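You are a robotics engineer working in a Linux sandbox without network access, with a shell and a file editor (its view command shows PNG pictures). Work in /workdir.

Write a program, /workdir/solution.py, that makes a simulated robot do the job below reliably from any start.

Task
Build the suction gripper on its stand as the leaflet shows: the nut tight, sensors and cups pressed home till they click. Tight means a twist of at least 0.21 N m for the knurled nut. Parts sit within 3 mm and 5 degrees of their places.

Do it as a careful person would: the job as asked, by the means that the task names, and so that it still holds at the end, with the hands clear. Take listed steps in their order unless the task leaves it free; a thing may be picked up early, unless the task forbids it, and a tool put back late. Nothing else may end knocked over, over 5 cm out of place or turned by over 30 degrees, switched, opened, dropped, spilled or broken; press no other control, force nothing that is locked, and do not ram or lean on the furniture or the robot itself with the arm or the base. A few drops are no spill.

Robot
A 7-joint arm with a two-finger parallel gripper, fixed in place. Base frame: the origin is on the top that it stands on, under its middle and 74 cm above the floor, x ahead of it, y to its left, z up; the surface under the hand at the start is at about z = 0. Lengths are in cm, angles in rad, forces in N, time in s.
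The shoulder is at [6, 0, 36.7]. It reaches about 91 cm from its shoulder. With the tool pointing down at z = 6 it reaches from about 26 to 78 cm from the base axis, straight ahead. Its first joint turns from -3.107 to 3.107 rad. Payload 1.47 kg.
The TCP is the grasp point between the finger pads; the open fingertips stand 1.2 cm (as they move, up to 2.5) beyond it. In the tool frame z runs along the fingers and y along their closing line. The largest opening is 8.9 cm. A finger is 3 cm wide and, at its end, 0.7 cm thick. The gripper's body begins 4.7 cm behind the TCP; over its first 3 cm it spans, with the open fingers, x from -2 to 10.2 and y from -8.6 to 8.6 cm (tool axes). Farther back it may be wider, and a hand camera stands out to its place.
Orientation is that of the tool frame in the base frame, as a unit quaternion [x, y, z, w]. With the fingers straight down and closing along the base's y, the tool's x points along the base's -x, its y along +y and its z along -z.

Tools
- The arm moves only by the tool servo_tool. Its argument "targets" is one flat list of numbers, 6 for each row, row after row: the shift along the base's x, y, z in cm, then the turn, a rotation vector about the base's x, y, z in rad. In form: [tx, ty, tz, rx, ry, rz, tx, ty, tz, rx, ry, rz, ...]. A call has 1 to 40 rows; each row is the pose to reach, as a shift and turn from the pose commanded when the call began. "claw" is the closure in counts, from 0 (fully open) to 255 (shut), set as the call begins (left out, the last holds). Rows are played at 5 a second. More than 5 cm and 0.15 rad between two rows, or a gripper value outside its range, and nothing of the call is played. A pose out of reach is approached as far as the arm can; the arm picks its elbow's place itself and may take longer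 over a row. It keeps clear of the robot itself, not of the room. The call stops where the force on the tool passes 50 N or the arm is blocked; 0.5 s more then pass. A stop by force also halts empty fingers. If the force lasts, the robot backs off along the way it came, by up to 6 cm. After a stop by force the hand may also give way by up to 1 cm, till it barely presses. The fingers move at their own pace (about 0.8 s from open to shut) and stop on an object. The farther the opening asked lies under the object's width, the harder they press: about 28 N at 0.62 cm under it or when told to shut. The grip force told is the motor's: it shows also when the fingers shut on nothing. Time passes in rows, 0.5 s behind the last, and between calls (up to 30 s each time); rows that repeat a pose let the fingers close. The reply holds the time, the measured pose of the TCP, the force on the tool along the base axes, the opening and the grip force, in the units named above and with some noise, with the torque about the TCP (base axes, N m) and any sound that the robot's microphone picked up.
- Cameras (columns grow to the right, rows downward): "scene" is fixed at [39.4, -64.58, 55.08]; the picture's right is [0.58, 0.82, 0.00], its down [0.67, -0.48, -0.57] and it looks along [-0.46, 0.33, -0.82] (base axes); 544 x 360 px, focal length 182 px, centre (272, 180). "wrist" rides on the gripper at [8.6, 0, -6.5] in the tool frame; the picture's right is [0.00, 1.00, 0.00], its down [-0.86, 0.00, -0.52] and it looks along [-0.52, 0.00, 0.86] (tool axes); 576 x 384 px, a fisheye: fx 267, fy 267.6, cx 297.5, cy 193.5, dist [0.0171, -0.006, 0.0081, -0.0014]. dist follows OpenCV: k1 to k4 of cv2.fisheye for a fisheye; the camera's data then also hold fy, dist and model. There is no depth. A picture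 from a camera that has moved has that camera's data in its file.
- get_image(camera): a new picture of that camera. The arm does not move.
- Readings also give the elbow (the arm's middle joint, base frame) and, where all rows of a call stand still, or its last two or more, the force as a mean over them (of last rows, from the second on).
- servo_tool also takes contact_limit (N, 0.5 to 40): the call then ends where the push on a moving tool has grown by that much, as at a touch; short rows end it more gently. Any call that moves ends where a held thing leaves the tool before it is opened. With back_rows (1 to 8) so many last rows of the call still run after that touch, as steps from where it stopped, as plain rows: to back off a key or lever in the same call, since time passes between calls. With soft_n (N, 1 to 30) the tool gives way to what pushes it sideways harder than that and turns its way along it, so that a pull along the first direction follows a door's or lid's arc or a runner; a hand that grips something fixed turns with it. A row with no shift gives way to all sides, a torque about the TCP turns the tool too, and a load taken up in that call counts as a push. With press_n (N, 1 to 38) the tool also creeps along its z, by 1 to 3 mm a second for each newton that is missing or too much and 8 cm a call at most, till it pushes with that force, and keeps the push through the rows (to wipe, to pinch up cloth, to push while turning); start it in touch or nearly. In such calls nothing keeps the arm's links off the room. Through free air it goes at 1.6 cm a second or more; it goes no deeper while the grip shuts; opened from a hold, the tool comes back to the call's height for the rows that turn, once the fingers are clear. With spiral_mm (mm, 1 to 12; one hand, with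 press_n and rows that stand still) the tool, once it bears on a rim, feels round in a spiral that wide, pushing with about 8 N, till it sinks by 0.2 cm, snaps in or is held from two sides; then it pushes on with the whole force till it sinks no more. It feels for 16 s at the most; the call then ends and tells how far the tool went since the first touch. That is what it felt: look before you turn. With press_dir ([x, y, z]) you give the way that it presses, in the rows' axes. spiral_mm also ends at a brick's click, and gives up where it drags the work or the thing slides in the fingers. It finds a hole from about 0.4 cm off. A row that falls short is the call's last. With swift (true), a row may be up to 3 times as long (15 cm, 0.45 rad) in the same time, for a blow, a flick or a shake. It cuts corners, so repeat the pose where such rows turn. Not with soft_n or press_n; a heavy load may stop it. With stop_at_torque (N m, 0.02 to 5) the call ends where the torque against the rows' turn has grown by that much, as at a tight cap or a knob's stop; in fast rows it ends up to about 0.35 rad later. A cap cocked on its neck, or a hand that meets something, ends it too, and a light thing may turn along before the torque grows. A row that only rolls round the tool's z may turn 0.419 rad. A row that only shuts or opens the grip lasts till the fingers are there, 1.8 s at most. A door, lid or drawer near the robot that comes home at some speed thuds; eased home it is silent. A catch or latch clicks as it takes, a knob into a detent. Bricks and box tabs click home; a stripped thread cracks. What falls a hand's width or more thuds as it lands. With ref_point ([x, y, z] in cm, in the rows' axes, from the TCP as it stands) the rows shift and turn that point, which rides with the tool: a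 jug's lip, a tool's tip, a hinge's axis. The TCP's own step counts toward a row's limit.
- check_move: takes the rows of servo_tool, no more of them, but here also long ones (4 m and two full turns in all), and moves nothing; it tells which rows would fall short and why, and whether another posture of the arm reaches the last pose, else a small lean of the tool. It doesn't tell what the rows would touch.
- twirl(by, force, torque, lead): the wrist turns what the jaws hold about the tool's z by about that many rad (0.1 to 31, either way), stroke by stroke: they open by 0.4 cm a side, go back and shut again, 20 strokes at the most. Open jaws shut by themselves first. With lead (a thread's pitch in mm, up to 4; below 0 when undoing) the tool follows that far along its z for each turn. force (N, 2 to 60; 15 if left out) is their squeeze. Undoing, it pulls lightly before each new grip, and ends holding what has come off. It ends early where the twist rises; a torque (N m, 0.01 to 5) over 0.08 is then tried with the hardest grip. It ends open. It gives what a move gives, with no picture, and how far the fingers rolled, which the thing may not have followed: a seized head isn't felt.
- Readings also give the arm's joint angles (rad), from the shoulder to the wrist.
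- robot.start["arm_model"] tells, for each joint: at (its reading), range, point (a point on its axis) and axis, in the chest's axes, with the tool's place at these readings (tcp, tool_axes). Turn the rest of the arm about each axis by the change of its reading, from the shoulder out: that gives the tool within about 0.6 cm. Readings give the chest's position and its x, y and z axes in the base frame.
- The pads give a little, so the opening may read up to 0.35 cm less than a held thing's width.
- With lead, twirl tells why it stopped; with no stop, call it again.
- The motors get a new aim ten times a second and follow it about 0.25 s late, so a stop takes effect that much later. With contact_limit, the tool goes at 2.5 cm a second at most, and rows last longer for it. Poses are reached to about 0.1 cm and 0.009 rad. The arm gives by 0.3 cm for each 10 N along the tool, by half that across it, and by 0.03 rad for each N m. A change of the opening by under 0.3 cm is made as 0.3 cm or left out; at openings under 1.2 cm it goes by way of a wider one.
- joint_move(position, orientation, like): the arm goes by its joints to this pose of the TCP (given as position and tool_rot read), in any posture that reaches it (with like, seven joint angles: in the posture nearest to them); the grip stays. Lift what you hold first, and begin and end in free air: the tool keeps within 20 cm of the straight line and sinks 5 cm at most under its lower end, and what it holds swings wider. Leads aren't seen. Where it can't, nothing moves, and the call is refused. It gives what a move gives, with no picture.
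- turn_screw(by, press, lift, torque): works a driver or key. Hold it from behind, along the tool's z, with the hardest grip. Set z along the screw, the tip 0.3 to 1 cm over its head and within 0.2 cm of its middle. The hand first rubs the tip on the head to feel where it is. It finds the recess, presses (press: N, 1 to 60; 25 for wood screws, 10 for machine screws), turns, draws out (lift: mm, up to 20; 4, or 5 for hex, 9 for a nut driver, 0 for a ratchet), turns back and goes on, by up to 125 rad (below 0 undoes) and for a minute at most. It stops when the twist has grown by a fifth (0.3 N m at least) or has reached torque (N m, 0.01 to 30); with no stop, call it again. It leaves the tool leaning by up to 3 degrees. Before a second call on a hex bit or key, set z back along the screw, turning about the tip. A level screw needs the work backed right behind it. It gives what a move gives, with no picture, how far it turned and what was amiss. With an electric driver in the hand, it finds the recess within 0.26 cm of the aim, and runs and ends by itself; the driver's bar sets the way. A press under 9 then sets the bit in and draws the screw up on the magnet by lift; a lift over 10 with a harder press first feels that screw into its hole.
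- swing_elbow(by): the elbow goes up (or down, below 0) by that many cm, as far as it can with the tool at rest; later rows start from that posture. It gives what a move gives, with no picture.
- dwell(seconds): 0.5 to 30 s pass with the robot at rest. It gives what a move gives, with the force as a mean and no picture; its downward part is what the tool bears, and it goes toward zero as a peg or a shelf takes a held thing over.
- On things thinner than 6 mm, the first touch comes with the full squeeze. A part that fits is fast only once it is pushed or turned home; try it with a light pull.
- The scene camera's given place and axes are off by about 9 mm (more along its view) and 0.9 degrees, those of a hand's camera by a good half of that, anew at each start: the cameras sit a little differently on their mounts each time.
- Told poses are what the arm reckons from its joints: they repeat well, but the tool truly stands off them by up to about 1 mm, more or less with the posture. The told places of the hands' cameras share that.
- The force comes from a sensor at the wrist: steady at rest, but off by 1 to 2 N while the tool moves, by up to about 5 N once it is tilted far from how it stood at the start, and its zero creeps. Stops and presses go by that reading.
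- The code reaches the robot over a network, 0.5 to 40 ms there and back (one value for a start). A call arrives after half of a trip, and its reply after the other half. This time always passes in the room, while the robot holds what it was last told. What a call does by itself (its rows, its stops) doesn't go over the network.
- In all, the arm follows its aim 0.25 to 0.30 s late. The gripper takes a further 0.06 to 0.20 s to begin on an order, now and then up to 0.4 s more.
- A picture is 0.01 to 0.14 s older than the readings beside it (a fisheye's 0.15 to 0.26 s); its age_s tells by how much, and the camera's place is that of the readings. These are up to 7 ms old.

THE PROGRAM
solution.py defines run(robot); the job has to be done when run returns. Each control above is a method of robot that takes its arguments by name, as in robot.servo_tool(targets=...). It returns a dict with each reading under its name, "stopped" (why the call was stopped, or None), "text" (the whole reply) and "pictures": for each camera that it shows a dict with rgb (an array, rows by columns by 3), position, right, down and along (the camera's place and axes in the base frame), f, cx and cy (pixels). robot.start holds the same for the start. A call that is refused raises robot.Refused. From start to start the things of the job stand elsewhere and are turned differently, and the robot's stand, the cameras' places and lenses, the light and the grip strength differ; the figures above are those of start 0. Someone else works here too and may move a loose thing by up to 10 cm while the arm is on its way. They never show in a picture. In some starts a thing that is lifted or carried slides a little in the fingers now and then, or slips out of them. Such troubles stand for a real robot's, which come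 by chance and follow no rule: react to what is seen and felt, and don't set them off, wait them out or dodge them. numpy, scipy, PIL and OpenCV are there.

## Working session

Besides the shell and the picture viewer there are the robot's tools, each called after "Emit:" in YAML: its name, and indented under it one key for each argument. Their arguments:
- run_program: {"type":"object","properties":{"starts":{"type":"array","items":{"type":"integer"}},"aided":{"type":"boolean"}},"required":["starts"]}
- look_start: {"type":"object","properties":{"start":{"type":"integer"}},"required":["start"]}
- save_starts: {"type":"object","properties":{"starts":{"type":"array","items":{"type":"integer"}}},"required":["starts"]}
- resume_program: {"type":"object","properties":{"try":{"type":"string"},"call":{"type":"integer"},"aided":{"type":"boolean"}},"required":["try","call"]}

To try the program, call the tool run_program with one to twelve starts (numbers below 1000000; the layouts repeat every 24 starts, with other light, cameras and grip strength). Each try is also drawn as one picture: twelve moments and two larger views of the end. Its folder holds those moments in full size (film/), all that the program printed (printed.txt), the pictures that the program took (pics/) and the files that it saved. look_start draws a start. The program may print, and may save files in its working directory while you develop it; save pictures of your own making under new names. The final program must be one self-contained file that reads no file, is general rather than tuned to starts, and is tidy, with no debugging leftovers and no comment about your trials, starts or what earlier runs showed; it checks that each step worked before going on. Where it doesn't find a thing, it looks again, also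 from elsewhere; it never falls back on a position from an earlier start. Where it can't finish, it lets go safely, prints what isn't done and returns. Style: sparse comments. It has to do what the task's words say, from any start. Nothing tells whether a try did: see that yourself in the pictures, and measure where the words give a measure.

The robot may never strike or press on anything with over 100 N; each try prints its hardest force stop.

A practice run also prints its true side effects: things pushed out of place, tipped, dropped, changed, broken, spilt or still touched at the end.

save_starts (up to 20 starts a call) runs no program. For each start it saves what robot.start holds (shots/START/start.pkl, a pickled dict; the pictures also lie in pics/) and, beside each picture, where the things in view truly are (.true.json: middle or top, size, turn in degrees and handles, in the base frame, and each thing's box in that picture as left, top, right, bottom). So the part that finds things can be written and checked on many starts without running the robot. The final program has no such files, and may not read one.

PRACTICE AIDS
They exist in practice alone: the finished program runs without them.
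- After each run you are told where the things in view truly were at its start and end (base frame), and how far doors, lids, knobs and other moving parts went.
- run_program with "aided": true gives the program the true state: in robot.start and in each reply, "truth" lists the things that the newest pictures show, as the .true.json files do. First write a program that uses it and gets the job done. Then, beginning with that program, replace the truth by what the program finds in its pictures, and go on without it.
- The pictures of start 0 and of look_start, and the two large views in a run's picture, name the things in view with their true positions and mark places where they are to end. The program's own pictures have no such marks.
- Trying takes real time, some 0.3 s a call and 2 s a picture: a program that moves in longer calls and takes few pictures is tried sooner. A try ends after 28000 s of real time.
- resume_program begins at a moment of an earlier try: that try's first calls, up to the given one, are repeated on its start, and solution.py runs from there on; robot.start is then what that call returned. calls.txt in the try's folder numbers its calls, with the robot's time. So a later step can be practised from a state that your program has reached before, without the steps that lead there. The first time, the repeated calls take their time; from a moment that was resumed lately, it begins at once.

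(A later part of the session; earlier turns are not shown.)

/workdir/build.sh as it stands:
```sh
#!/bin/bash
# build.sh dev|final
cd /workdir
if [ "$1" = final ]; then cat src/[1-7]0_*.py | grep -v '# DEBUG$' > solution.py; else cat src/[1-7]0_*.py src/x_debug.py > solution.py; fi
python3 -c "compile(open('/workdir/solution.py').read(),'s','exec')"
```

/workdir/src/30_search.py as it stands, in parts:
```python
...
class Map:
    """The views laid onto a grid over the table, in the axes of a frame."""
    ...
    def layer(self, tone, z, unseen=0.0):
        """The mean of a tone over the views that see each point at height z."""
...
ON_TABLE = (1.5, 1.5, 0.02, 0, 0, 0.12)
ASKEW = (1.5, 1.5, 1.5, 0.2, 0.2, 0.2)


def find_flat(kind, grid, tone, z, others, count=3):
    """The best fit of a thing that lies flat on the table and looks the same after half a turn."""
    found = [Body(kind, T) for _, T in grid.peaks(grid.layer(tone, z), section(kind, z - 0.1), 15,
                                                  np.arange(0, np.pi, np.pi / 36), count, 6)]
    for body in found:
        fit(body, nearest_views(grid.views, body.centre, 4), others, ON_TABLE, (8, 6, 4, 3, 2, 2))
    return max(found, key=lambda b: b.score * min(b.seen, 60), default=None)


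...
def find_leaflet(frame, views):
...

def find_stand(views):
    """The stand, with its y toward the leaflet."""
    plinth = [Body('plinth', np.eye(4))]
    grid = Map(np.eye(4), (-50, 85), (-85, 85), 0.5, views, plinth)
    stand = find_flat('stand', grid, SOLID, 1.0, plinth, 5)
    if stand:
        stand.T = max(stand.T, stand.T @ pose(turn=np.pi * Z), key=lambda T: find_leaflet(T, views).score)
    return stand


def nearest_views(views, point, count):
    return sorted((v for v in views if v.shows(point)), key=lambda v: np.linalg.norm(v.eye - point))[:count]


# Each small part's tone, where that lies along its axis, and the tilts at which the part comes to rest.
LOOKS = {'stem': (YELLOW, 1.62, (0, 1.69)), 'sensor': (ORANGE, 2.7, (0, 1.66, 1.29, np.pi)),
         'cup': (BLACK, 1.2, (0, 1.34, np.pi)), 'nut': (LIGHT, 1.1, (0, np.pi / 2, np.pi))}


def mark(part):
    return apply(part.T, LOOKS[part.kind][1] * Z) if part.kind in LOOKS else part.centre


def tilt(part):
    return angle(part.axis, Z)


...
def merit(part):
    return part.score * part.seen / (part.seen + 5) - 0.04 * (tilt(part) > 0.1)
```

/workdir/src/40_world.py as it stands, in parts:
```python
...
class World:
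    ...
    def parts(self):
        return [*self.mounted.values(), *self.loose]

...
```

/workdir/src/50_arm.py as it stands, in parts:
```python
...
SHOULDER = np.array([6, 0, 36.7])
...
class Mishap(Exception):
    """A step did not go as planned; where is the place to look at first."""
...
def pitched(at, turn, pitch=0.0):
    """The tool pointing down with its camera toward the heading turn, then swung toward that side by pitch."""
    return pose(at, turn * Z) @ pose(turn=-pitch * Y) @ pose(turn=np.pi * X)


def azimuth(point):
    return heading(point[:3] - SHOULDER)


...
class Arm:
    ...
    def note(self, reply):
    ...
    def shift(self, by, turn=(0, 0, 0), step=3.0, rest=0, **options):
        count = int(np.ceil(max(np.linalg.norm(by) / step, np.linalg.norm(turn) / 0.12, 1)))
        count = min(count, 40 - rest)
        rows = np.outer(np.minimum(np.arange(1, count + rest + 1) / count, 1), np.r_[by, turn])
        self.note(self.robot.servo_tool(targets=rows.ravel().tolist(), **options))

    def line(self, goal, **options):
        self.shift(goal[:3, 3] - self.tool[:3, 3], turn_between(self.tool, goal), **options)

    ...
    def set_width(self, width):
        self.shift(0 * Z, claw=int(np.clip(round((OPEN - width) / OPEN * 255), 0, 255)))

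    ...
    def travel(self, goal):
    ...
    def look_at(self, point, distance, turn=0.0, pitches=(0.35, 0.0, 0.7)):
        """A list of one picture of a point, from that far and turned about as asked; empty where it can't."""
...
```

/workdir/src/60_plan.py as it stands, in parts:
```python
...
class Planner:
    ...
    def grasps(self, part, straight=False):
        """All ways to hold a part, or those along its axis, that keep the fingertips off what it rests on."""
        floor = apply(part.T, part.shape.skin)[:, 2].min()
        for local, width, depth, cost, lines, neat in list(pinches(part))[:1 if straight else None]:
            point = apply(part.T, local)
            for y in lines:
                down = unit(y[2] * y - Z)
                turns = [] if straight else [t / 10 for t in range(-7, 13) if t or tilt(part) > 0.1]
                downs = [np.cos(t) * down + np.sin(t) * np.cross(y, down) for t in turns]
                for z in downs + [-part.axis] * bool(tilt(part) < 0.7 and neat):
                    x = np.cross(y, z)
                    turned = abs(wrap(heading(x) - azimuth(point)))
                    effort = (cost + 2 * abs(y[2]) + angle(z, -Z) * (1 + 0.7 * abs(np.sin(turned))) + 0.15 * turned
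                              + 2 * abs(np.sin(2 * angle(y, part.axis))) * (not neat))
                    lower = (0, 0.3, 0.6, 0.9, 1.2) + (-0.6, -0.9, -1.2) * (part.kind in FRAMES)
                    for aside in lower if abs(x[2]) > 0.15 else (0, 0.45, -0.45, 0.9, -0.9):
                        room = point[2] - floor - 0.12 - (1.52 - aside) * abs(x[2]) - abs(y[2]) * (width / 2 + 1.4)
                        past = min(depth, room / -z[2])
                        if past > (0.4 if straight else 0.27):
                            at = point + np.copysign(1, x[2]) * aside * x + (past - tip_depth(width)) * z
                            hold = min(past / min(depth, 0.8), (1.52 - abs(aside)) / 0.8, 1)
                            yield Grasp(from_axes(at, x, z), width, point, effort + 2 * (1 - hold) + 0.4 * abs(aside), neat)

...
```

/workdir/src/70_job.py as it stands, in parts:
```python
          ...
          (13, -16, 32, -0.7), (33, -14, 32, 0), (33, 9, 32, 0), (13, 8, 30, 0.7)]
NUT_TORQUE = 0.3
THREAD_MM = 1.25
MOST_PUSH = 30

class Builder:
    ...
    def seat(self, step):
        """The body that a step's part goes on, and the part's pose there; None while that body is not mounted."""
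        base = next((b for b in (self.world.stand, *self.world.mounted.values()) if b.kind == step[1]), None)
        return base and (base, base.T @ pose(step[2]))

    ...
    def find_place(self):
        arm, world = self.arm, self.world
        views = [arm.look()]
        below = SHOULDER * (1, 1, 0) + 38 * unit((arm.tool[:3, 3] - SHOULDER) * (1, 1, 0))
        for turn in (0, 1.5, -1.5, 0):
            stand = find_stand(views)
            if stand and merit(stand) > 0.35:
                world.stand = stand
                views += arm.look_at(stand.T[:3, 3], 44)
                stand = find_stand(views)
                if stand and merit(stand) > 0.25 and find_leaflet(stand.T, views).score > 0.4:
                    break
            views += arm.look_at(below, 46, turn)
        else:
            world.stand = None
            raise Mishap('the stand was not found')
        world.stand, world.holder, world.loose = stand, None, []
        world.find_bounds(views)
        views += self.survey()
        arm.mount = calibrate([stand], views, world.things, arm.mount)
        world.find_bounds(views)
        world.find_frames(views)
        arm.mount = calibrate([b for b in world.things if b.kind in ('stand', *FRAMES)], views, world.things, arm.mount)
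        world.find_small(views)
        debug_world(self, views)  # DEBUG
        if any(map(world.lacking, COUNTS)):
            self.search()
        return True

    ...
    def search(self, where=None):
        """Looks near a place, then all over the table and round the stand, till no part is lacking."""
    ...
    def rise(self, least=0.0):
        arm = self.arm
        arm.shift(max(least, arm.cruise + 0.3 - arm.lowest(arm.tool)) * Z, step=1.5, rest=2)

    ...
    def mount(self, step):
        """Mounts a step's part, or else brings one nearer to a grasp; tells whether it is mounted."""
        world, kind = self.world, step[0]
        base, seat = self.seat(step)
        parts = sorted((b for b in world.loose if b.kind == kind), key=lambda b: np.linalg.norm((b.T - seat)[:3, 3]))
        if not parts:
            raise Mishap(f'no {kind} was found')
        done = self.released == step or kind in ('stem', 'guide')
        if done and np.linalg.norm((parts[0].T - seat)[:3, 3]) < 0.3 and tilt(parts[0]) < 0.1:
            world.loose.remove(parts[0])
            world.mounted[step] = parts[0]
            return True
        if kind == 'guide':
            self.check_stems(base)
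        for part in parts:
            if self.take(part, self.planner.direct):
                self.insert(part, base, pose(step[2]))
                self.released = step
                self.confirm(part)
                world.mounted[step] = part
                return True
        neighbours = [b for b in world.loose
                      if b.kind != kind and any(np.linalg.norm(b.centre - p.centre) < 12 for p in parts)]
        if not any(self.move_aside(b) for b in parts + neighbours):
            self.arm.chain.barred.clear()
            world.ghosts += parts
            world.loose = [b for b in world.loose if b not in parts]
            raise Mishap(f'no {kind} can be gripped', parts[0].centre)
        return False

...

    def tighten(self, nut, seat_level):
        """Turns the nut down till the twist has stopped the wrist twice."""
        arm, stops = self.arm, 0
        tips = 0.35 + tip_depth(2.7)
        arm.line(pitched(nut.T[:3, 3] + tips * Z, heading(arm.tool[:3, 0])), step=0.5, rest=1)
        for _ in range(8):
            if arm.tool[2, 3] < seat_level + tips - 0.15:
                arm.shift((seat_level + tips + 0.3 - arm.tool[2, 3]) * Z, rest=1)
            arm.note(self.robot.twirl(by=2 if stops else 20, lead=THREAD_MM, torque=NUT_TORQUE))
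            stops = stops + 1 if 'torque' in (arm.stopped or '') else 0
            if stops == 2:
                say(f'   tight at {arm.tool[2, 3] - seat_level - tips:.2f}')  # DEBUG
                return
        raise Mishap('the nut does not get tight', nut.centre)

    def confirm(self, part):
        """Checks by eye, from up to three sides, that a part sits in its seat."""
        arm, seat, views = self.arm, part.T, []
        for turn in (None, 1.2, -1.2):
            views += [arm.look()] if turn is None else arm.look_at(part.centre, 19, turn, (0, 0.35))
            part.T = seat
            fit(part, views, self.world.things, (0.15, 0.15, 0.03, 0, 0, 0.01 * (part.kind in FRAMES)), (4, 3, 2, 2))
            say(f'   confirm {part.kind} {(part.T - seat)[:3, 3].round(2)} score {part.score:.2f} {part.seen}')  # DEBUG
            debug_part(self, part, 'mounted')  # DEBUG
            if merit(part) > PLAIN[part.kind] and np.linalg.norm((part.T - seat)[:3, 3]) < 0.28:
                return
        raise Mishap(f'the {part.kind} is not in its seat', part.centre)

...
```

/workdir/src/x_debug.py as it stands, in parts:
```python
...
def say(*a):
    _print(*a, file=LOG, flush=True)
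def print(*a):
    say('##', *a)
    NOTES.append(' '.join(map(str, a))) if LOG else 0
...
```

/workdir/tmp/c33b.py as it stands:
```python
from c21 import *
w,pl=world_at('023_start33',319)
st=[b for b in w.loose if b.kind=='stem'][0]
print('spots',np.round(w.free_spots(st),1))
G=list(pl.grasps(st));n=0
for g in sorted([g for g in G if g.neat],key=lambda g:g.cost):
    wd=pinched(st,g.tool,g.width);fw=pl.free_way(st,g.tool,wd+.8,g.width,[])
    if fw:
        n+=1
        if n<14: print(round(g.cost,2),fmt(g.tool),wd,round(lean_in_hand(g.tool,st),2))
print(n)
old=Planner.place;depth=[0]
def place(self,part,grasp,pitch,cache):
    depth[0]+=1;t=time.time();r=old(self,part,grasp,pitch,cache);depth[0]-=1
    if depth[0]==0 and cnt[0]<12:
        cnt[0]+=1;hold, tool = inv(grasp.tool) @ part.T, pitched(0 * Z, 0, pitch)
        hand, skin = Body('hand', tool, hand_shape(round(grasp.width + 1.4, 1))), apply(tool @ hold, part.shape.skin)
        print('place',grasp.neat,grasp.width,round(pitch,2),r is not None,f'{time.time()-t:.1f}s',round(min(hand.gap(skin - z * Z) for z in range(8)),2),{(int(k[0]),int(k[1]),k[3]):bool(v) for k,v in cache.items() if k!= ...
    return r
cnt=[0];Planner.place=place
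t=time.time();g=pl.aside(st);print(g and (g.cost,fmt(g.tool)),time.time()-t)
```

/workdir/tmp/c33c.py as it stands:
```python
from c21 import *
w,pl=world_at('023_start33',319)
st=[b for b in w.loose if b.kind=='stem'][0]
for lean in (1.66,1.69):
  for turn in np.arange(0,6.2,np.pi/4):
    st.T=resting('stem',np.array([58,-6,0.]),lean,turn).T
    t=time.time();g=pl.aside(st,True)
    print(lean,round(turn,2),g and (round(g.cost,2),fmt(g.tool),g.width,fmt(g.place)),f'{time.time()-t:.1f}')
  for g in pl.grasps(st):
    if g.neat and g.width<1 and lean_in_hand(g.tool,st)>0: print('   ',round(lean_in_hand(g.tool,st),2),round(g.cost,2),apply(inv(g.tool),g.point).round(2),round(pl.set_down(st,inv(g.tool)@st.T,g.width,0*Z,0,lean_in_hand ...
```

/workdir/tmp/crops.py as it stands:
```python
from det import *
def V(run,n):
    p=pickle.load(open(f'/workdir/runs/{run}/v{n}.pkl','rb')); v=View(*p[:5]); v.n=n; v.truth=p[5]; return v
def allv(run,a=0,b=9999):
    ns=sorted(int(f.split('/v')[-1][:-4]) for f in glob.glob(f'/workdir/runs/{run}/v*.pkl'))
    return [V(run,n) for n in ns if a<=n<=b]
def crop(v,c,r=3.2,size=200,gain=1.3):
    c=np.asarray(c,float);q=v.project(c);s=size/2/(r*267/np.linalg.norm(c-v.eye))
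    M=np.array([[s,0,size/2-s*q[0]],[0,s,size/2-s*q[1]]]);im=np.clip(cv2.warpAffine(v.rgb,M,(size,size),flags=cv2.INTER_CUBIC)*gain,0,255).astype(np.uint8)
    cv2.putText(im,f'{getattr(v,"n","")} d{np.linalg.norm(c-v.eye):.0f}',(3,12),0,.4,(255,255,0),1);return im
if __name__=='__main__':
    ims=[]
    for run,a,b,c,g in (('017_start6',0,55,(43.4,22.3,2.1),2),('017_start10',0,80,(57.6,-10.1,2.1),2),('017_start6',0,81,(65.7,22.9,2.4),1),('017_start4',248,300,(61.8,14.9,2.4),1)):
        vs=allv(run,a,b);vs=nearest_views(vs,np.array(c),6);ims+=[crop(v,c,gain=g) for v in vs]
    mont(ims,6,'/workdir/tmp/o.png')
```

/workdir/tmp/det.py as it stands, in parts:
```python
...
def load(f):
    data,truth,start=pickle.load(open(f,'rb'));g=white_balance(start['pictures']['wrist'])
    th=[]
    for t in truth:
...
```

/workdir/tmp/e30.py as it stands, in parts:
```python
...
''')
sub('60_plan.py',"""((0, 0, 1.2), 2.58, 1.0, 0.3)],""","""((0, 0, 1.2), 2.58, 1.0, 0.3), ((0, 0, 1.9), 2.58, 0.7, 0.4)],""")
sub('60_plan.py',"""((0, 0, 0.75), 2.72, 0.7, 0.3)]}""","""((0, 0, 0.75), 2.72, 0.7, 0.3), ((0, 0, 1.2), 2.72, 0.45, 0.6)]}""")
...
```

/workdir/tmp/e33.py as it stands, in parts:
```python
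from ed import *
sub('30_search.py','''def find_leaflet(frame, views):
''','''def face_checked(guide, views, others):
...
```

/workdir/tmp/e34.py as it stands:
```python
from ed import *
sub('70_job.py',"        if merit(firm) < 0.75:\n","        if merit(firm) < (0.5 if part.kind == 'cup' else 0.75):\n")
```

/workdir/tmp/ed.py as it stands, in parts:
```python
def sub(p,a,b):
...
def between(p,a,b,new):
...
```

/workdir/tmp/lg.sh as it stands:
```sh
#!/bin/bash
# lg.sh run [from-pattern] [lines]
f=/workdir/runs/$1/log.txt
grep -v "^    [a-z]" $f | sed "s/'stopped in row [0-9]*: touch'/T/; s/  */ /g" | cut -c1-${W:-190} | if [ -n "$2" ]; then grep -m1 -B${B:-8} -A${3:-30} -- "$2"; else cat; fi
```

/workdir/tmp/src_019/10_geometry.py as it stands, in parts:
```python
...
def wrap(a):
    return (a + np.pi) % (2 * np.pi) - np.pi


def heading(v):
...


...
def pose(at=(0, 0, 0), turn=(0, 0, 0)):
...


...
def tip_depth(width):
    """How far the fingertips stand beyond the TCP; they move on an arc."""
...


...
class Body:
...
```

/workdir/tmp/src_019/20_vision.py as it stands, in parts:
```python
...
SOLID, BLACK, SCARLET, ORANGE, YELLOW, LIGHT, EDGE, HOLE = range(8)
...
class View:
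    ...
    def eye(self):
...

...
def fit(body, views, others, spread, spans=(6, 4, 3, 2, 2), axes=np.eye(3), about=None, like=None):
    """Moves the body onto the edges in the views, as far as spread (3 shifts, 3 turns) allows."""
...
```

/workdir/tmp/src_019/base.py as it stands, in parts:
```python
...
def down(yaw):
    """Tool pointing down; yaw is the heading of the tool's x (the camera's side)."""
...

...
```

```bash
cd /workdir/tmp; export OMP_NUM_THREADS=1 OPENBLAS_NUM_THREADS=1; cat > e35.py <<'E'
from ed import *
sub('60_plan.py',"if past > (0.4 if straight else 0.27):","if past > (0.4 if straight else 0.17 if width < 1 and neat else 0.27):")
between('30_search.py','def find_stand(views):','def nearest_views','''def find_stand(views):
    """The stand, with its y toward the leaflet."""
    plinth = [Body('plinth', np.eye(4))]
    grid = Map(np.eye(4), (-50, 85), (-85, 85), 0.5, views, plinth)
    stand = find_flat('stand', grid, SOLID, 1.0, plinth, 5)
    if stand and merit(stand) < 0.45:
        stand = max((fit(Body('stand', stand.T @ pose(turn=turn * Z)), nearest_views(views, stand.centre, 3), plinth,
                         ON_TABLE, WIDE_SPANS) for turn in np.arange(12) * np.pi / 12), key=merit)
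    if stand:
        stand.T = max(stand.T, stand.T @ pose(turn=np.pi * Z), key=lambda T: find_leaflet(T, views).score)
    return stand


def unvisited(views):
    """A point well within the table and in easy reach, far from where the camera has been."""
    grid = Map(np.eye(4), (-50, 85), (-85, 85), 2, views)
    table = ndimage.binary_closing(grid.layer(SOLID, 0, 1) < 0.35, iterations=4)
    room = grid.step * ndimage.distance_transform_edt(table)
    reach = np.linalg.norm((grid.points - SHOULDER)[..., :2], axis=2)
    distance = np.min([np.linalg.norm((grid.points - view.eye)[..., :2], axis=2) for view in views], 0)
    value = np.minimum(room, 14) - np.maximum(abs(reach - 48) - 10, 0) + 0.1 * distance
    return grid.points.reshape(-1, 3)[value.argmax()]


''')
sub('30_search.py','''ASKEW = (1.5, 1.5, 1.5, 0.2, 0.2, 0.2)
''','''ASKEW = (1.5, 1.5, 1.5, 0.2, 0.2, 0.2)
WIDE_SPANS = (8, 6, 4, 3, 2, 2)
''')
sub('30_search.py',"others, ON_TABLE, (8, 6, 4, 3, 2, 2))","others, ON_TABLE, WIDE_SPANS)")
between('70_job.py',"        below = SHOULDER * (1, 1, 0)","        else:\n            world.stand = None",'''        for turn in (0, 1.5, -1.5, 0.7):
            world.stand = stand = find_stand(views)
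            if stand:
                views += arm.look_at(stand.T[:3, 3], 44, turn)
                stand = find_stand(views)
                if stand and merit(stand) > 0.3 and find_leaflet(stand.T, views).score > 0.4:
                    break
            views += arm.look_at(unvisited(views), 46, -turn)
''')
between('70_job.py','    def tighten(self','    def confirm(self','''    def tighten(self, nut, seat_level):
        """Turns the nut down till the twist has stopped the wrist twice; it squeezes harder once the nut is down."""
        arm, stops = self.arm, 0
        tips = 0.35 + tip_depth(2.7)
        arm.line(pitched(nut.T[:3, 3] + tips * Z, heading(arm.tool[:3, 0])), step=0.5, rest=1)
        for k in range(9):
            if arm.tool[2, 3] < seat_level + tips - 0.15:
                arm.shift((seat_level + tips + 0.1 - arm.tool[2, 3]) * Z, rest=1)
            arm.note(self.robot.twirl(by=3 if stops else 20, lead=THREAD_MM, force=35 if stops or k > 2 else 15,
                                      torque=NUT_TORQUE if k < 4 else LEAST_NUT_TORQUE))
            stops += 'torque' in (arm.stopped or '')
            if stops == 2:
                say(f'   tight at {arm.tool[2, 3] - seat_level - tips:.2f}')  # DEBUG
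                return
        raise Mishap('the nut does not get tight', nut.centre)

''')
sub('70_job.py','NUT_TORQUE = 0.3\n','NUT_TORQUE = 0.3\nLEAST_NUT_TORQUE = 0.25\n')
between('70_job.py',"        done = self.released == step or","        if kind == 'guide':\n            self.check",'''        seated = np.linalg.norm((parts[0].T - seat)[:3, 3]) < 0.3 and tilt(parts[0]) < 0.1
        if seated and (self.released == step or kind in ('stem', 'guide', 'nut')):
            if kind == 'nut':
                self.arm.set_width(4.2)
                self.arm.travel(pitched(seat[:3, 3] + 9 * Z, azimuth(seat[:, 3])))
                self.tighten(parts[0], seat[2, 3])
                self.rise(5)
            world.loose.remove(parts[0])
            world.mounted[step] = parts[0]
            return True
''')
E
python3 e35.py && cd .. && ./build.sh dev && cd tmp && python3 c33c.py | grep -v "^    " | tail -8; python3 c33b.py | tail -3; cat > s25.py <<'E'
from crops import *
for run in sorted(glob.glob('/workdir/runs/023_*')+glob.glob('/workdir/runs/019_*')):
    r=run.split('/')[-1];vs=allv(r,0,10)[:2];o=r
    for k in (1,2):
        t=time.time();s=find_stand(vs[:k]);o+=f' | {s.T[:2,3].round(1)} {np.degrees(heading(s.T[:3,0])):.0f} m {merit(s):.2f} l {find_leaflet(s.T,vs[:k]).score:.2f} {time.time()-t:.0f}s'
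    print(o,unvisited(vs[:1])[:2],unvisited(vs)[:2])
E
python3 s25.py
```

```text
1.69 0.0 (np.float64(3.74), '[61.03 -6.    3.02] yaw -0.0 tilt 146', 0.78, '[57.68 -4.2   4.37] yaw -4.6 tilt 118') 0.4
1.69 0.79 (np.float64(4.27), '[60.14 -3.86  3.02] yaw 45.0 tilt 146', 0.78, '[57.68 -4.2   4.37] yaw -4.6 tilt 118') 0.4
1.69 1.57 (np.float64(4.68), '[58.   -2.97  3.02] yaw 90.0 tilt 146', 0.78, '[57.68 -4.2   4.37] yaw -4.6 tilt 118') 0.4
1.69 2.36 (np.float64(5.0), '[55.32 -3.32  2.85] yaw -45.0 tilt 128', 0.78, '[60.   -6.84  5.14] yaw -94.6 tilt 135') 0.6
1.69 3.14 None 0.3
1.69 3.93 (np.float64(4.94), '[55.86 -8.14  3.02] yaw -135.0 tilt 146', 0.78, '[57.68 -4.2   4.37] yaw -4.6 tilt 118') 0.4
1.69 4.71 (np.float64(4.57), '[58.   -9.03  3.02] yaw -90.0 tilt 146', 0.78, '[57.68 -4.2   4.37] yaw -4.6 tilt 118') 0.4
1.69 5.5 (np.float64(4.12), '[60.14 -8.14  3.02] yaw -45.0 tilt 146', 0.78, '[57.68 -4.2   4.37] yaw -4.6 tilt 118') 0.4
27
place True 1.56 -0.1 True 0.4s 0.75 {(60, -4, 10): True}
(np.float64(9.66784069856585), '[43.12 17.7   2.74] yaw -53.8 tilt 174') 1.5275437831878662
019_start12 | [ 26.6 -33. ] -90 m 0.77 l 0.94 0s | [ 26.6 -33. ] -90 m 0.77 l 0.94 0s [50. 13.] [50. 13.]
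019_start13 | [38.7 21.3] -0 m 0.76 l 0.89 0s | [37.2 21.5] -0 m 0.49 l 0.82 0s [58. -7.] [62. -7.]
019_start14 | [31.3  1.6] -89 m 0.71 l 0.88 0s | [31.3  1.6] -90 m 0.39 l 0.82 1s [ 44. -43.] [ 12. -45.]
019_start15 | [27.3 31.1] -0 m 0.67 l 0.73 0s | [27.3 31.1] -0 m 0.39 l 0.71 1s [44.  3.] [62.  5.]
019_start16 | [38.2 21.9] 0 m 0.72 l 0.74 0s | [38.2 21.6] 0 m 0.49 l 0.85 0s [58. -7.] [62. -7.]
019_start17 | [ 42.  -13.2] 0 m 0.79 l 0.70 0s | [ 44.2 -13.6] -0 m 0.31 l 0.75 1s [ 54. -31.] [ 48. -39.]
019_start18 | [ 31.2 -38.6] -90 m 0.66 l 0.65 0s | [ 32.4 -37.9] -91 m 0.26 l 0.65 1s [52.  9.] [56.  9.]
019_start19 | [32.8 27.2] 0 m 0.75 l 0.83 0s | [32.8 27.2] 0 m 0.45 l 0.82 1s [62.  1.] [-12.  51.]
019_start20 | [48.7 31.5] 0 m 0.66 l 0.94 0s | [47.5 30.8] -0 m 0.42 l 0.89 1s [64.  3.] [ 2. 55.]
019_start21 | [31.9 27.7] 45 m 0.71 l 0.28 0s | [33.3 28.3] 45 m 0.42 l 0.90 1s [60. 21.] [60. 19.]
019_start22 | [33.2 26.3] 0 m 0.74 l 0.80 0s | [33.3 26.4] 0 m 0.53 l 0.80 0s [44. -5.] [64. -3.]
019_start23 | [43.  31.5] -0 m 0.76 l 0.70 0s | [43.4 31.5] -0 m 0.61 l 0.85 0s [62. 13.] [-2. 57.]
023_start24 | [ 31.5 -33.3] -90 m 0.63 l 0.90 0s | [ 31.6 -33.3] -90 m 0.63 l 0.89 0s [56. 13.] [  4. -57.]
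023_start25 | [47.4 20.9] -0 m 0.67 l 0.66 1s | [29.5  6.7] -163 m 0.22 l 0.41 1s [46. 25.] [46. 25.]
023_start26 | [38.3 26.1] -2 m 0.41 l 0.80 1s | [37.9 26.3] 1 m 0.40 l 0.78 1s [52. -3.] [-10.  51.]
023_start27 | [32.9 31.9] -0 m 0.76 l 0.87 0s | [33.  31.2] 0 m 0.52 l 0.79 0s [44.  3.] [64.  3.]
023_start28 | [48.2 21.6] 0 m 0.83 l 0.76 0s | [48.  21.3] -0 m 0.59 l 0.75 0s [46. 25.] [62. -5.]
023_start29 | [42.9 26.5] 0 m 0.72 l 0.83 0s | [43.1 26.5] -0 m 0.56 l 0.84 0s [50. -3.] [64. -3.]
023_start30 | [37.8 26.5] 0 m 0.77 l 0.58 0s | [38.5 26.4] 1 m 0.51 l 0.90 0s [64. -1.] [64. -1.]
023_start31 | [39.9 28.2] 45 m 0.65 l 0.70 0s | [39.9 28.2] 44 m 0.42 l 0.85 1s [62. 11.] [52.  1.]
023_start32 | [48.3 17.4] -1 m 0.65 l 0.72 0s | [48.  16.5] -0 m 0.38 l 0.74 1s [50. 21.] [62. -9.]
023_start33 | [33.5 26.1] -1 m 0.69 l 0.93 0s | [32.6 26.4] -1 m 0.42 l 0.87 1s [60. 21.] [64. -1.]
023_start34 | [52.1 -9. ] -44 m 0.72 l 0.55 1s | [52.5 -8.7] -44 m 0.61 l 0.82 0s [40. 17.] [44.  1.]
023_start35 | [41.1  2.1] -45 m 0.69 l 0.86 0s | [42.8  2.7] -45 m 0.36 l 0.53 1s [ 48. -39.] [26. 51.]
```

```bash
cd /workdir/tmp; export OMP_NUM_THREADS=1 OPENBLAS_NUM_THREADS=1; cat > e36.py <<'E'
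from ed import *
between('30_search.py','def find_stand(views):','    if stand:\n        stand.T = max(','''def find_stand(views):
    """The stand as the newest view shows it, with its y toward the leaflet."""
    plinth = [Body('plinth', np.eye(4))]
    stand = find_flat('stand', Map(np.eye(4), (-50, 85), (-85, 85), 0.5, views[-1:], plinth), SOLID, 1.0, plinth, 5)
    if stand and merit(stand) < 0.55:
        stand = max((fit(Body('stand', stand.T @ pose(turn=turn * Z)), views[-1:], plinth, ON_TABLE, WIDE_SPANS)
                     for turn in np.arange(12) * np.pi / 12), key=merit)
''')
sub('70_job.py','merit(stand) > 0.3 and','merit(stand) > 0.38 and')
E
python3 e36.py && cd .. && ./build.sh dev && cd tmp && cat > s25.py <<'E'
from crops import *
import re
for run in sorted(glob.glob('/workdir/runs/02[23]_*')+glob.glob('/workdir/runs/01[789]_*')):
    r=run.split('/')[-1];vs=allv(r,0,10)[:2];o=r
    m=re.search(r'world@\d+ stand \[(.*?)\] yaw ([-\d.]+)',open(run+'/log.txt').read())
    if not m: continue
    P=np.array(m.group(1).split(),float);y=float(m.group(2))
    for k in (1,2):
        s=find_stand(vs[:k]);o+=f' | {np.linalg.norm(s.T[:3,3]-P):.1f} {np.degrees(wrap(heading(s.T[:3,0])-np.radians(y))):.0f} m {merit(s):.2f} l {find_leaflet(s.T,vs[:k]).score:.2f}'
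    print(o)
E
python3 s25.py | column -c 200
```

```text
bash: column: command not found
Exception ignored on flushing sys.stdout:
BrokenPipeError: [Errno 32] Broken pipe
```

```bash
cd /workdir/tmp; export OMP_NUM_THREADS=1 OPENBLAS_NUM_THREADS=1; python3 s25.py | sed 's/_start/s/' | paste - - 
```

```text
017s0 | 0.2 -0 m 0.84 l 0.59 | 0.1 0 m 0.83 l 0.93	017s1 | 0.6 -0 m 0.59 l 0.84 | 0.3 0 m 0.43 l 0.80
017s10 | 0.6 -0 m 0.75 l 0.67 | 0.9 -0 m 0.53 l 0.62	017s11 | 0.5 -0 m 0.77 l 0.74 | 0.4 0 m 0.67 l 0.79
017s2 | 0.1 -0 m 0.60 l 0.74 | 0.2 -0 m 0.56 l 0.89	017s3 | 0.3 1 m 0.44 l 0.71 | 0.1 0 m 0.52 l 0.86
017s4 | 0.8 -0 m 0.45 l 0.78 | 0.2 -0 m 0.66 l 0.82	017s5 | 1.1 0 m 0.73 l 0.87 | 1.0 -0 m 0.79 l 0.53
017s6 | 0.4 0 m 0.62 l 0.58 | 0.3 0 m 0.49 l 0.81	017s7 | 0.6 0 m 0.55 l 0.44 | 0.4 0 m 0.45 l 0.80
017s8 | 0.3 0 m 0.75 l 0.81 | 0.3 0 m 0.83 l 0.82	017s9 | 0.5 -0 m 0.75 l 0.80 | 0.4 0 m 0.51 l 0.75
018s4 | 0.8 -0 m 0.45 l 0.78 | 0.2 -0 m 0.67 l 0.81	018s8 | 0.3 0 m 0.75 l 0.81 | 0.3 0 m 0.82 l 0.83
019s12 | 0.1 -0 m 0.77 l 0.94 | 0.1 -0 m 0.77 l 0.94	019s13 | 0.8 -0 m 0.76 l 0.89 | 0.7 -0 m 0.78 l 0.82
019s14 | 0.5 0 m 0.71 l 0.88 | 0.5 0 m 0.74 l 0.81	019s15 | 0.8 -0 m 0.67 l 0.73 | 0.9 -0 m 0.73 l 0.70
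019s16 | 0.2 0 m 0.72 l 0.74 | 0.2 0 m 0.78 l 0.85	019s17 | 1.1 0 m 0.79 l 0.70 | 0.9 1 m 0.51 l 0.76
019s18 | 0.7 0 m 0.66 l 0.65 | 1.1 0 m 0.45 l 0.65	019s19 | 0.7 0 m 0.75 l 0.83 | 0.7 -0 m 0.68 l 0.81
019s20 | 0.9 0 m 0.66 l 0.94 | 0.7 -0 m 0.74 l 0.89	019s21 | 0.9 0 m 0.71 l 0.28 | 0.7 0 m 0.68 l 0.90
019s22 | 0.1 0 m 0.74 l 0.80 | 0.6 -1 m 0.46 l 0.82	019s23 | 0.2 -0 m 0.76 l 0.70 | 0.2 -0 m 0.83 l 0.85
022s10 | 0.6 -0 m 0.75 l 0.67 | 0.8 -0 m 0.52 l 0.62	022s12 | 0.1 -0 m 0.77 l 0.94 | 0.2 -0 m 0.81 l 0.95
022s14 | 0.5 1 m 0.71 l 0.88 | 0.5 1 m 0.75 l 0.82	022s16 | 0.2 0 m 0.72 l 0.74 | 0.2 0 m 0.79 l 0.86
022s21 | 0.9 0 m 0.71 l 0.28 | 0.7 0 m 0.68 l 0.89	022s4 | 0.8 -0 m 0.45 l 0.78 | 0.2 -0 m 0.65 l 0.81
022s6 | 0.4 0 m 0.62 l 0.58 | 0.3 0 m 0.48 l 0.80	022s9 | 0.5 -0 m 0.75 l 0.80 | 0.5 -0 m 0.50 l 0.75
023s24 | 0.2 -0 m 0.63 l 0.90 | 0.2 0 m 0.67 l 0.87	023s26 | 0.5 -2 m 0.41 l 0.80 | 0.4 -0 m 0.51 l 0.77
023s27 | 0.4 -0 m 0.76 l 0.87 | 0.3 -0 m 0.79 l 0.80	023s28 | 0.3 -0 m 0.83 l 0.76 | 0.2 -0 m 0.75 l 0.76
023s29 | 0.2 0 m 0.72 l 0.83 | 0.2 -0 m 0.61 l 0.84	023s30 | 0.3 0 m 0.77 l 0.58 | 0.5 0 m 0.76 l 0.89
023s31 | 0.3 -0 m 0.65 l 0.70 | 0.3 -0 m 0.64 l 0.86	023s32 | 1.0 -1 m 0.65 l 0.72 | 0.2 -0 m 0.50 l 0.74
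023s33 | 0.5 -1 m 0.69 l 0.93 | 0.5 -1 m 0.76 l 0.87	023s34 | 1.2 1 m 0.72 l 0.55 | 0.6 1 m 0.70 l 0.83
023s35 | 0.9 0 m 0.69 l 0.86 | 0.9 0 m 0.66 l 0.53	
```

```bash
cd /workdir; sed -i 's/merit(stand) > 0.38 and/merit(stand) > 0.35 and/' src/70_job.py; f() { W=200 B=$3 tmp/lg.sh $1 "$2" $4 | grep -v "posture\|elbow\|row 1'\]"; echo; }; f 023_start31 "not where it was" 10 4; f 023_start31 "does not click" 12 1; f 023_start32 "not where it was" 10 4; f 023_start34 "no clear way" 6 4; f 023_start35 "is blocked" 6 3;  f 023_start35 "not where" 8 3
```

```text
 take cup [54.89 16.74 2.21] yaw 180.0 tilt 180 by [53.88 16.39 2.76] yaw 18.9 tilt 123 open 4.1 cost 9.83 legs 2 [55.52 11.23 2.97] yaw 12.8 tilt 160
 seen@416 [54.88 16.68 2.21] yaw 180.0 tilt 180 score 0.99 110 err [ 0.1 -0.1 0. ] T180
 width 2.12 point [-0.82 0.03 1.86]
 learn@420 [-0. 0.03 -0. ] 0.57 66 err [ 0.1 -0.1 -0.1] T177
 hold@425 w 2.12 firm [-0.03 0.02 0. ] [-0. 0.1 0. ] 0.99 66 slid [-0.03 0.02 0. ] [-0. 0.1 0. ] 0.99 66 err [-0. -0.2 -0.1] T103 
 |427 789.4 [55.58, 11.29, 2.89] F [0.0, 0.4, 0.5] w 2.12 [T]
 put down short -0.09
 doubt@430 0.17 108
## the cup is not where it was; trying again
world@447 stand [40.1 27.91 0.02] yaw 45.0 tilt 0 mount [-0.74 -0.2 0.16] extent [-58. 60. -41. 37.] leaflet 0.91 lacking []
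 take cup [56.01 11.59 0.79] yaw -164.2 tilt 77 by [53.55 10.89 3. ] yaw 15.8 tilt 140 open 4.1 cost 2.19 legs 2 [55.72 11.28 3.02] yaw 12.8 tilt 143

 width 2.12 point [-0. -0.02 1.17]
 learn@475 [-0.05 0.02 0. ] 0.42 43 err [ 0. -0.1 -0. ] T1
 hold@480 w 2.52 firm [ 0. -0.01 -0.02] [0. 0. 0.] 0.80 43 slid [ 0. -0.01 -0.02] [0. 0. 0.] 0.80 43 err [ 0.1 -0.1 -0. ] T1 
 base moved [ 0.01 -0.04 -0.01] 0.06 score 0.77 111
 |483 870.1 [47.03, 29.03, 15.32] F [-0.6, -0.6, 0.8] w 2.52 [T]
 |484 871.3 [47.06, 29.04, 15.32] F [-0.5, -0.4, 1.0] w 2.52 [T]
 sink short 0.71 off [0.06 0.05]
 |485 875.3 [47.07, 29.07, 14.77] F [-0.2, -1.7, 3.2] w 2.52 ['the tool went since the first touch: [0.0, 0.04, -0.52]', 'stopped in row 3: it sank and bears again, or is held from two sides; the comm
 |486 876.4 [47.07, 29.08, 14.77] F [-0.3, -1.4, 3.5] w 2.52 [T]
 |487 877.6 [47.07, 29.1, 14.77] F [-0.3, -1.3, 2.7] w 2.52 [T]
 sink short 0.16 off [0.07 0.11]
 press False [ 1.7 -1.6 30.9] 13.81
## the cup does not click; trying again
 hold@509 w 2.48 firm [-0. -0. -0.] [-0. 0. 0.] 0.00 43 slid [ 0.03 -0. 1.53] [0. 0.1 0. ] 0.05 43 err [ 0.3 -0.1 -0.7] T12 

 mounted@380 [42.69 20.75 11.82] yaw -1.0 tilt 0 score 0.87 110 err [ 0.1 -0. 0. ] T0
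 take cup [71.12 27.59 2.2 ] yaw 180.0 tilt 180 by [71.2 26.99 2.95] yaw -82.0 tilt 163 open 4.1 cost 10.60 legs 2 [58.39 0.43 2.69] yaw 0.5 tilt 120
 seen@384 [71.13 27.63 2.2 ] yaw 180.0 tilt 180 score 0.95 96 err [0.1 0. 0. ] T180
 width 2.0 point [-0.02 -0.07 2.03]
 learn@388 [-0.14 -0.07 0.03] 0.59 27 err [0.1 0.2 0. ] T180
 hold@393 w 2.0 firm [0.02 0.02 0.07] [0. 0.2 0. ] 0.60 27 slid [-0.13 0.02 0.23] [-0. -0.1 -0. ] 0.63 27 err [ 0.1 0. -0.2] T103 
 |395 725.5 [58.33, 0.5, 2.58] F [0.3, 0.6, -0.1] w 2.0 [T]
 put down short -0.12
 doubt@398 0.25 83
## the cup is not where it was; trying again
world@416 stand [48.08 16.46 0.01] yaw -0.2 tilt 0 mount [ 0.1 -0.28 0.95] extent [-58. 60. -41. 37.] leaflet 0.91 lacking []
 take cup [58.45 0.63 0.82] yaw 0.0 tilt 77 by [60.83 0.63 2.98] yaw 0.0 tilt 163 open 4.1 cost 1.48 legs 2 [58.5 0.43 2.81] yaw 0.5 tilt 120
 seen@420 [58.37 0.64 0.82] yaw 0.1 tilt 77 score 0.88 108 err [ 0. -0.1 -0. ] T77
 width 2.11 point [-0.03 -0. 1.8 ]

 confirm stem [ 0.05 0.04 -0. ] score 0.70 70
 mounted@194 [59.74 -8.9 6.22] yaw -44.8 tilt 0 score 0.70 70 err [ 0.1 -0. -0.1] T0
 take guide [21.84 18.08 0.02] yaw 108.6 tilt 1 by [21.82 18.08 2.57] yaw 108.6 tilt 179 open 4.4 cost 1.50 legs 2 False
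 seen@204 [21.84 18.01 0. ] yaw 108.7 tilt 1 score 0.90 165 err [0.1 0. 0. ] T0 Y-71.0
 width 3.6 point [-0.05 0.03 1.95]
## there is no clear way; trying again
 hold@214 w 3.6 firm [-0.08 -0.11 0.34] [ 0. 0.5 -0.1] 0.47 129 slid [ 0.06 -0.11 0.3 ] [ 0. 0. -0.1] 0.80 129 err [ 0.1 0.1 -0.1] T0 Y130.0 SLID

 put down short -0.38
 put@59 [ 38.66 -31.52 0. ] yaw -9.4 tilt 0 score 0.91 114 err [-0.1 -0.1 -0. ] T0
 take carrier [32.32 17.12 -0. ] yaw 25.4 tilt 0 by [32.32 17.12 2.54] yaw 25.4 tilt 180 open 5.1 cost 0.02 legs 2 False
 seen@64 [32.32 17.09 -0.02] yaw 25.4 tilt 0 score 0.77 154 err [-0.1 -0.1 -0. ] T0 Y-155.0
 |65 116.4 [32.31, 17.02, 3.27] F [0.3, -0.4, 1.6] w 5.13 [T]
 |66 117.3 [32.29, 17.06, 3.27] F [0.0, -0.6, 1.8] w 5.13 [T]
## the way to the carrier is blocked; trying again
world@78 stand [41.97 2.43 0.01] yaw -44.9 tilt 0 mount [0.07 0.3 0.48] extent [-58. 60. -41. 37.] leaflet 0.89 lacking []
 take carrier [27.83 16.86 -0.01] yaw 25.1 tilt 0 by [27.83 16.86 2.54] yaw 25.1 tilt 180 open 5.1 cost 0.03 legs 2 False

 sink short -0.02 off [ 0.04 -0.01]
 confirm guide [ 0.07 0.03 -0.02] score 0.87 142
 mounted@206 [42.03 2.41 8.54] yaw -46.0 tilt 0 score 0.87 142 err [-0.1 -0.1 -0. ] T0 Y134.0
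 take nut [ 67.2 -16.69 1.61] yaw 0.0 tilt 0 by [ 67.59 -16.47 4.39] yaw 29.7 tilt 180 open 4.2 cost 0.57 legs 2 False
 doubt@210 0.16 61
## the nut is not where it was; trying again
```

```bash
cd /workdir/tmp; export OMP_NUM_THREADS=1 OPENBLAS_NUM_THREADS=1; cat > cupstat.py <<'E'
from crops import *
import re
rows={}
for f in sorted(sum((glob.glob(f'/workdir/runs/{p}/log.txt') for p in sys.argv[1:]),[])):
    run=f.split('/')[-2];kind=None
    for l in open(f):
        m=re.match(r' take (\w+)',l)
        if m: kind=m.group(1)
        m=re.search(r'hold@(\d+) .* T(\d+)',l)
        if m: n=int(m.group(1));T=int(m.group(2));sinks=[];went=None
        m=re.search(r'sink short ([-\d.]+) off \[(.*)\]',l)
        if m: sinks.append((float(m.group(1)),np.array(m.group(2).split(),float)))
        m=re.search(r'first touch: \[(.*?)\]',l)
        if m: went=np.array(m.group(1).split(','),float)
        m=re.search(r'press (\w+)',l) or (kind in('stem','nut') and re.search(r'(confirm|tight)',l))
        if m and sinks:
            tool=pickle.load(open(f'/workdir/runs/{run}/v{n}.pkl','rb'))[1];R=tool[:2,:2]
            rows.setdefault(kind,[]).append((m.group(1)!='False',sinks[0][0],len(sinks),T,*(sinks[0][1]@R),*(sinks[-1][1]@R),run,n));sinks=[]
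for k,v in rows.items():
    A=np.array([r[:8] for r in v],float);ok=A[:,0]>0;sp=A[:,2]>1
    print(k,len(A),'fail',(~ok).sum(),'spiral',sp.sum(),'direct end',A[ok&~sp,6:8].mean(0).round(3),A[ok&~sp,6:8].std(0).round(3),'spiral start',A[ok&sp,4:6].mean(0).round(3),'end',A[ok&sp,6:8].mean(0).round(3),A[ok&sp,6:8].std(0).round(3))
    if k=='cup':
        for r in v:
            if not r[0]: print('   ',np.round(r[1:8],2),r[8:])
        for lo,hi in ((0,1),(2,3),(4,20)):
            m=(A[:,3]>=lo)&(A[:,3]<=hi);print('  tilt',lo,hi,m.sum(),'spiral',(m&sp).sum(),'fail',(m&~ok).sum())
E
python3 cupstat.py '02[23]_*' '019_*'
```

```text
stem 121 fail 0 spiral 3 direct end [ 0.03  -0.022] [0.033 0.04 ] spiral start [ 0.057 -0.03 ] end [-0.28   0.009] [0.084 0.265]
nut 28 fail 0 spiral 7 direct end [0.034 0.01 ] [0.059 0.047] spiral start [ 0.036 -0.014] end [0.055 0.096] [0.087 0.051]
sensor 62 fail 10 spiral 32 direct end [ 0.025 -0.021] [0.045 0.032] spiral start [ 0.019 -0.031] end [-0.027  0.014] [0.067 0.073]
cup 116 fail 17 spiral 72 direct end [ 0.031 -0.022] [0.039 0.039] spiral start [ 0.039 -0.02 ] end [ 0.024 -0.003] [0.104 0.086]
    [-0.32  1.    1.   -0.07  0.01 -0.07  0.01] ('019_start12', 551)
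    [-0.32  1.    1.    0.06 -0.03  0.06 -0.03] ('019_start12', 594)
    [-0.24  1.    4.   -0.03 -0.04 -0.03 -0.04] ('019_start12', 637)
    [-0.37  1.    7.    0.05 -0.02  0.05 -0.02] ('019_start12', 681)
    [-0.35  1.    6.    0.    0.01  0.    0.01] ('019_start12', 723)
    [-0.25  1.    2.    0.01 -0.02  0.01 -0.02] ('019_start12', 766)
    [-0.26  1.    1.    0.07  0.    0.07  0.  ] ('019_start12', 809)
    [-0.37  1.    2.    0.06 -0.    0.06 -0.  ] ('019_start12', 851)
    [-0.3   1.    3.    0.06  0.01  0.06  0.01] ('019_start12', 894)
    [-0.32  1.    9.   -0.01  0.04 -0.01  0.04] ('019_start12', 937)
    [ 0.77  2.    8.    0.01 -0.03  0.67 -0.71] ('019_start15', 528)
    [-0.27  1.    0.   -0.06 -0.07 -0.06 -0.07] ('019_start15', 683)
    [ 0.64  2.    3.    0.04 -0.04  0.14 -0.03] ('019_start17', 422)
    [ 0.24  1.    8.    0.   -0.05  0.   -0.05] ('022_start12', 333)
    [0.64 2.   3.   0.09 0.01 0.12 0.08] ('022_start21', 379)
    [0.56 2.   1.   0.09 0.05 0.15 0.06] ('022_start21', 451)
    [ 0.71  2.    1.    0.08  0.01  0.13 -0.03] ('023_start31', 480)
  tilt 0 1 69 spiral 47 fail 6
  tilt 2 3 38 spiral 21 fail 5
  tilt 4 20 9 spiral 4 fail 6
```

```bash
cd /workdir && ./build.sh dev && wc -l src/*.py solution.py && ls runs | tail -15
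```

```text
   254 src/10_geometry.py
   238 src/20_vision.py
   245 src/30_search.py
   219 src/40_world.py
   244 src/50_arm.py
   216 src/60_plan.py
   445 src/70_job.py
    45 src/base.py
    26 src/exp1.py
    41 src/exp2.py
    53 src/exp3.py
     8 src/exp4.py
    62 src/exp5.py
    20 src/exp6.py
    26 src/x_arm.py
    52 src/x_debug.py
  1913 solution.py
  4107 total
022_start4
022_start6
022_start9
023_start24
023_start25
023_start26
023_start27
023_start28
023_start29
023_start30
023_start31
023_start32
023_start33
023_start34
023_start35
```

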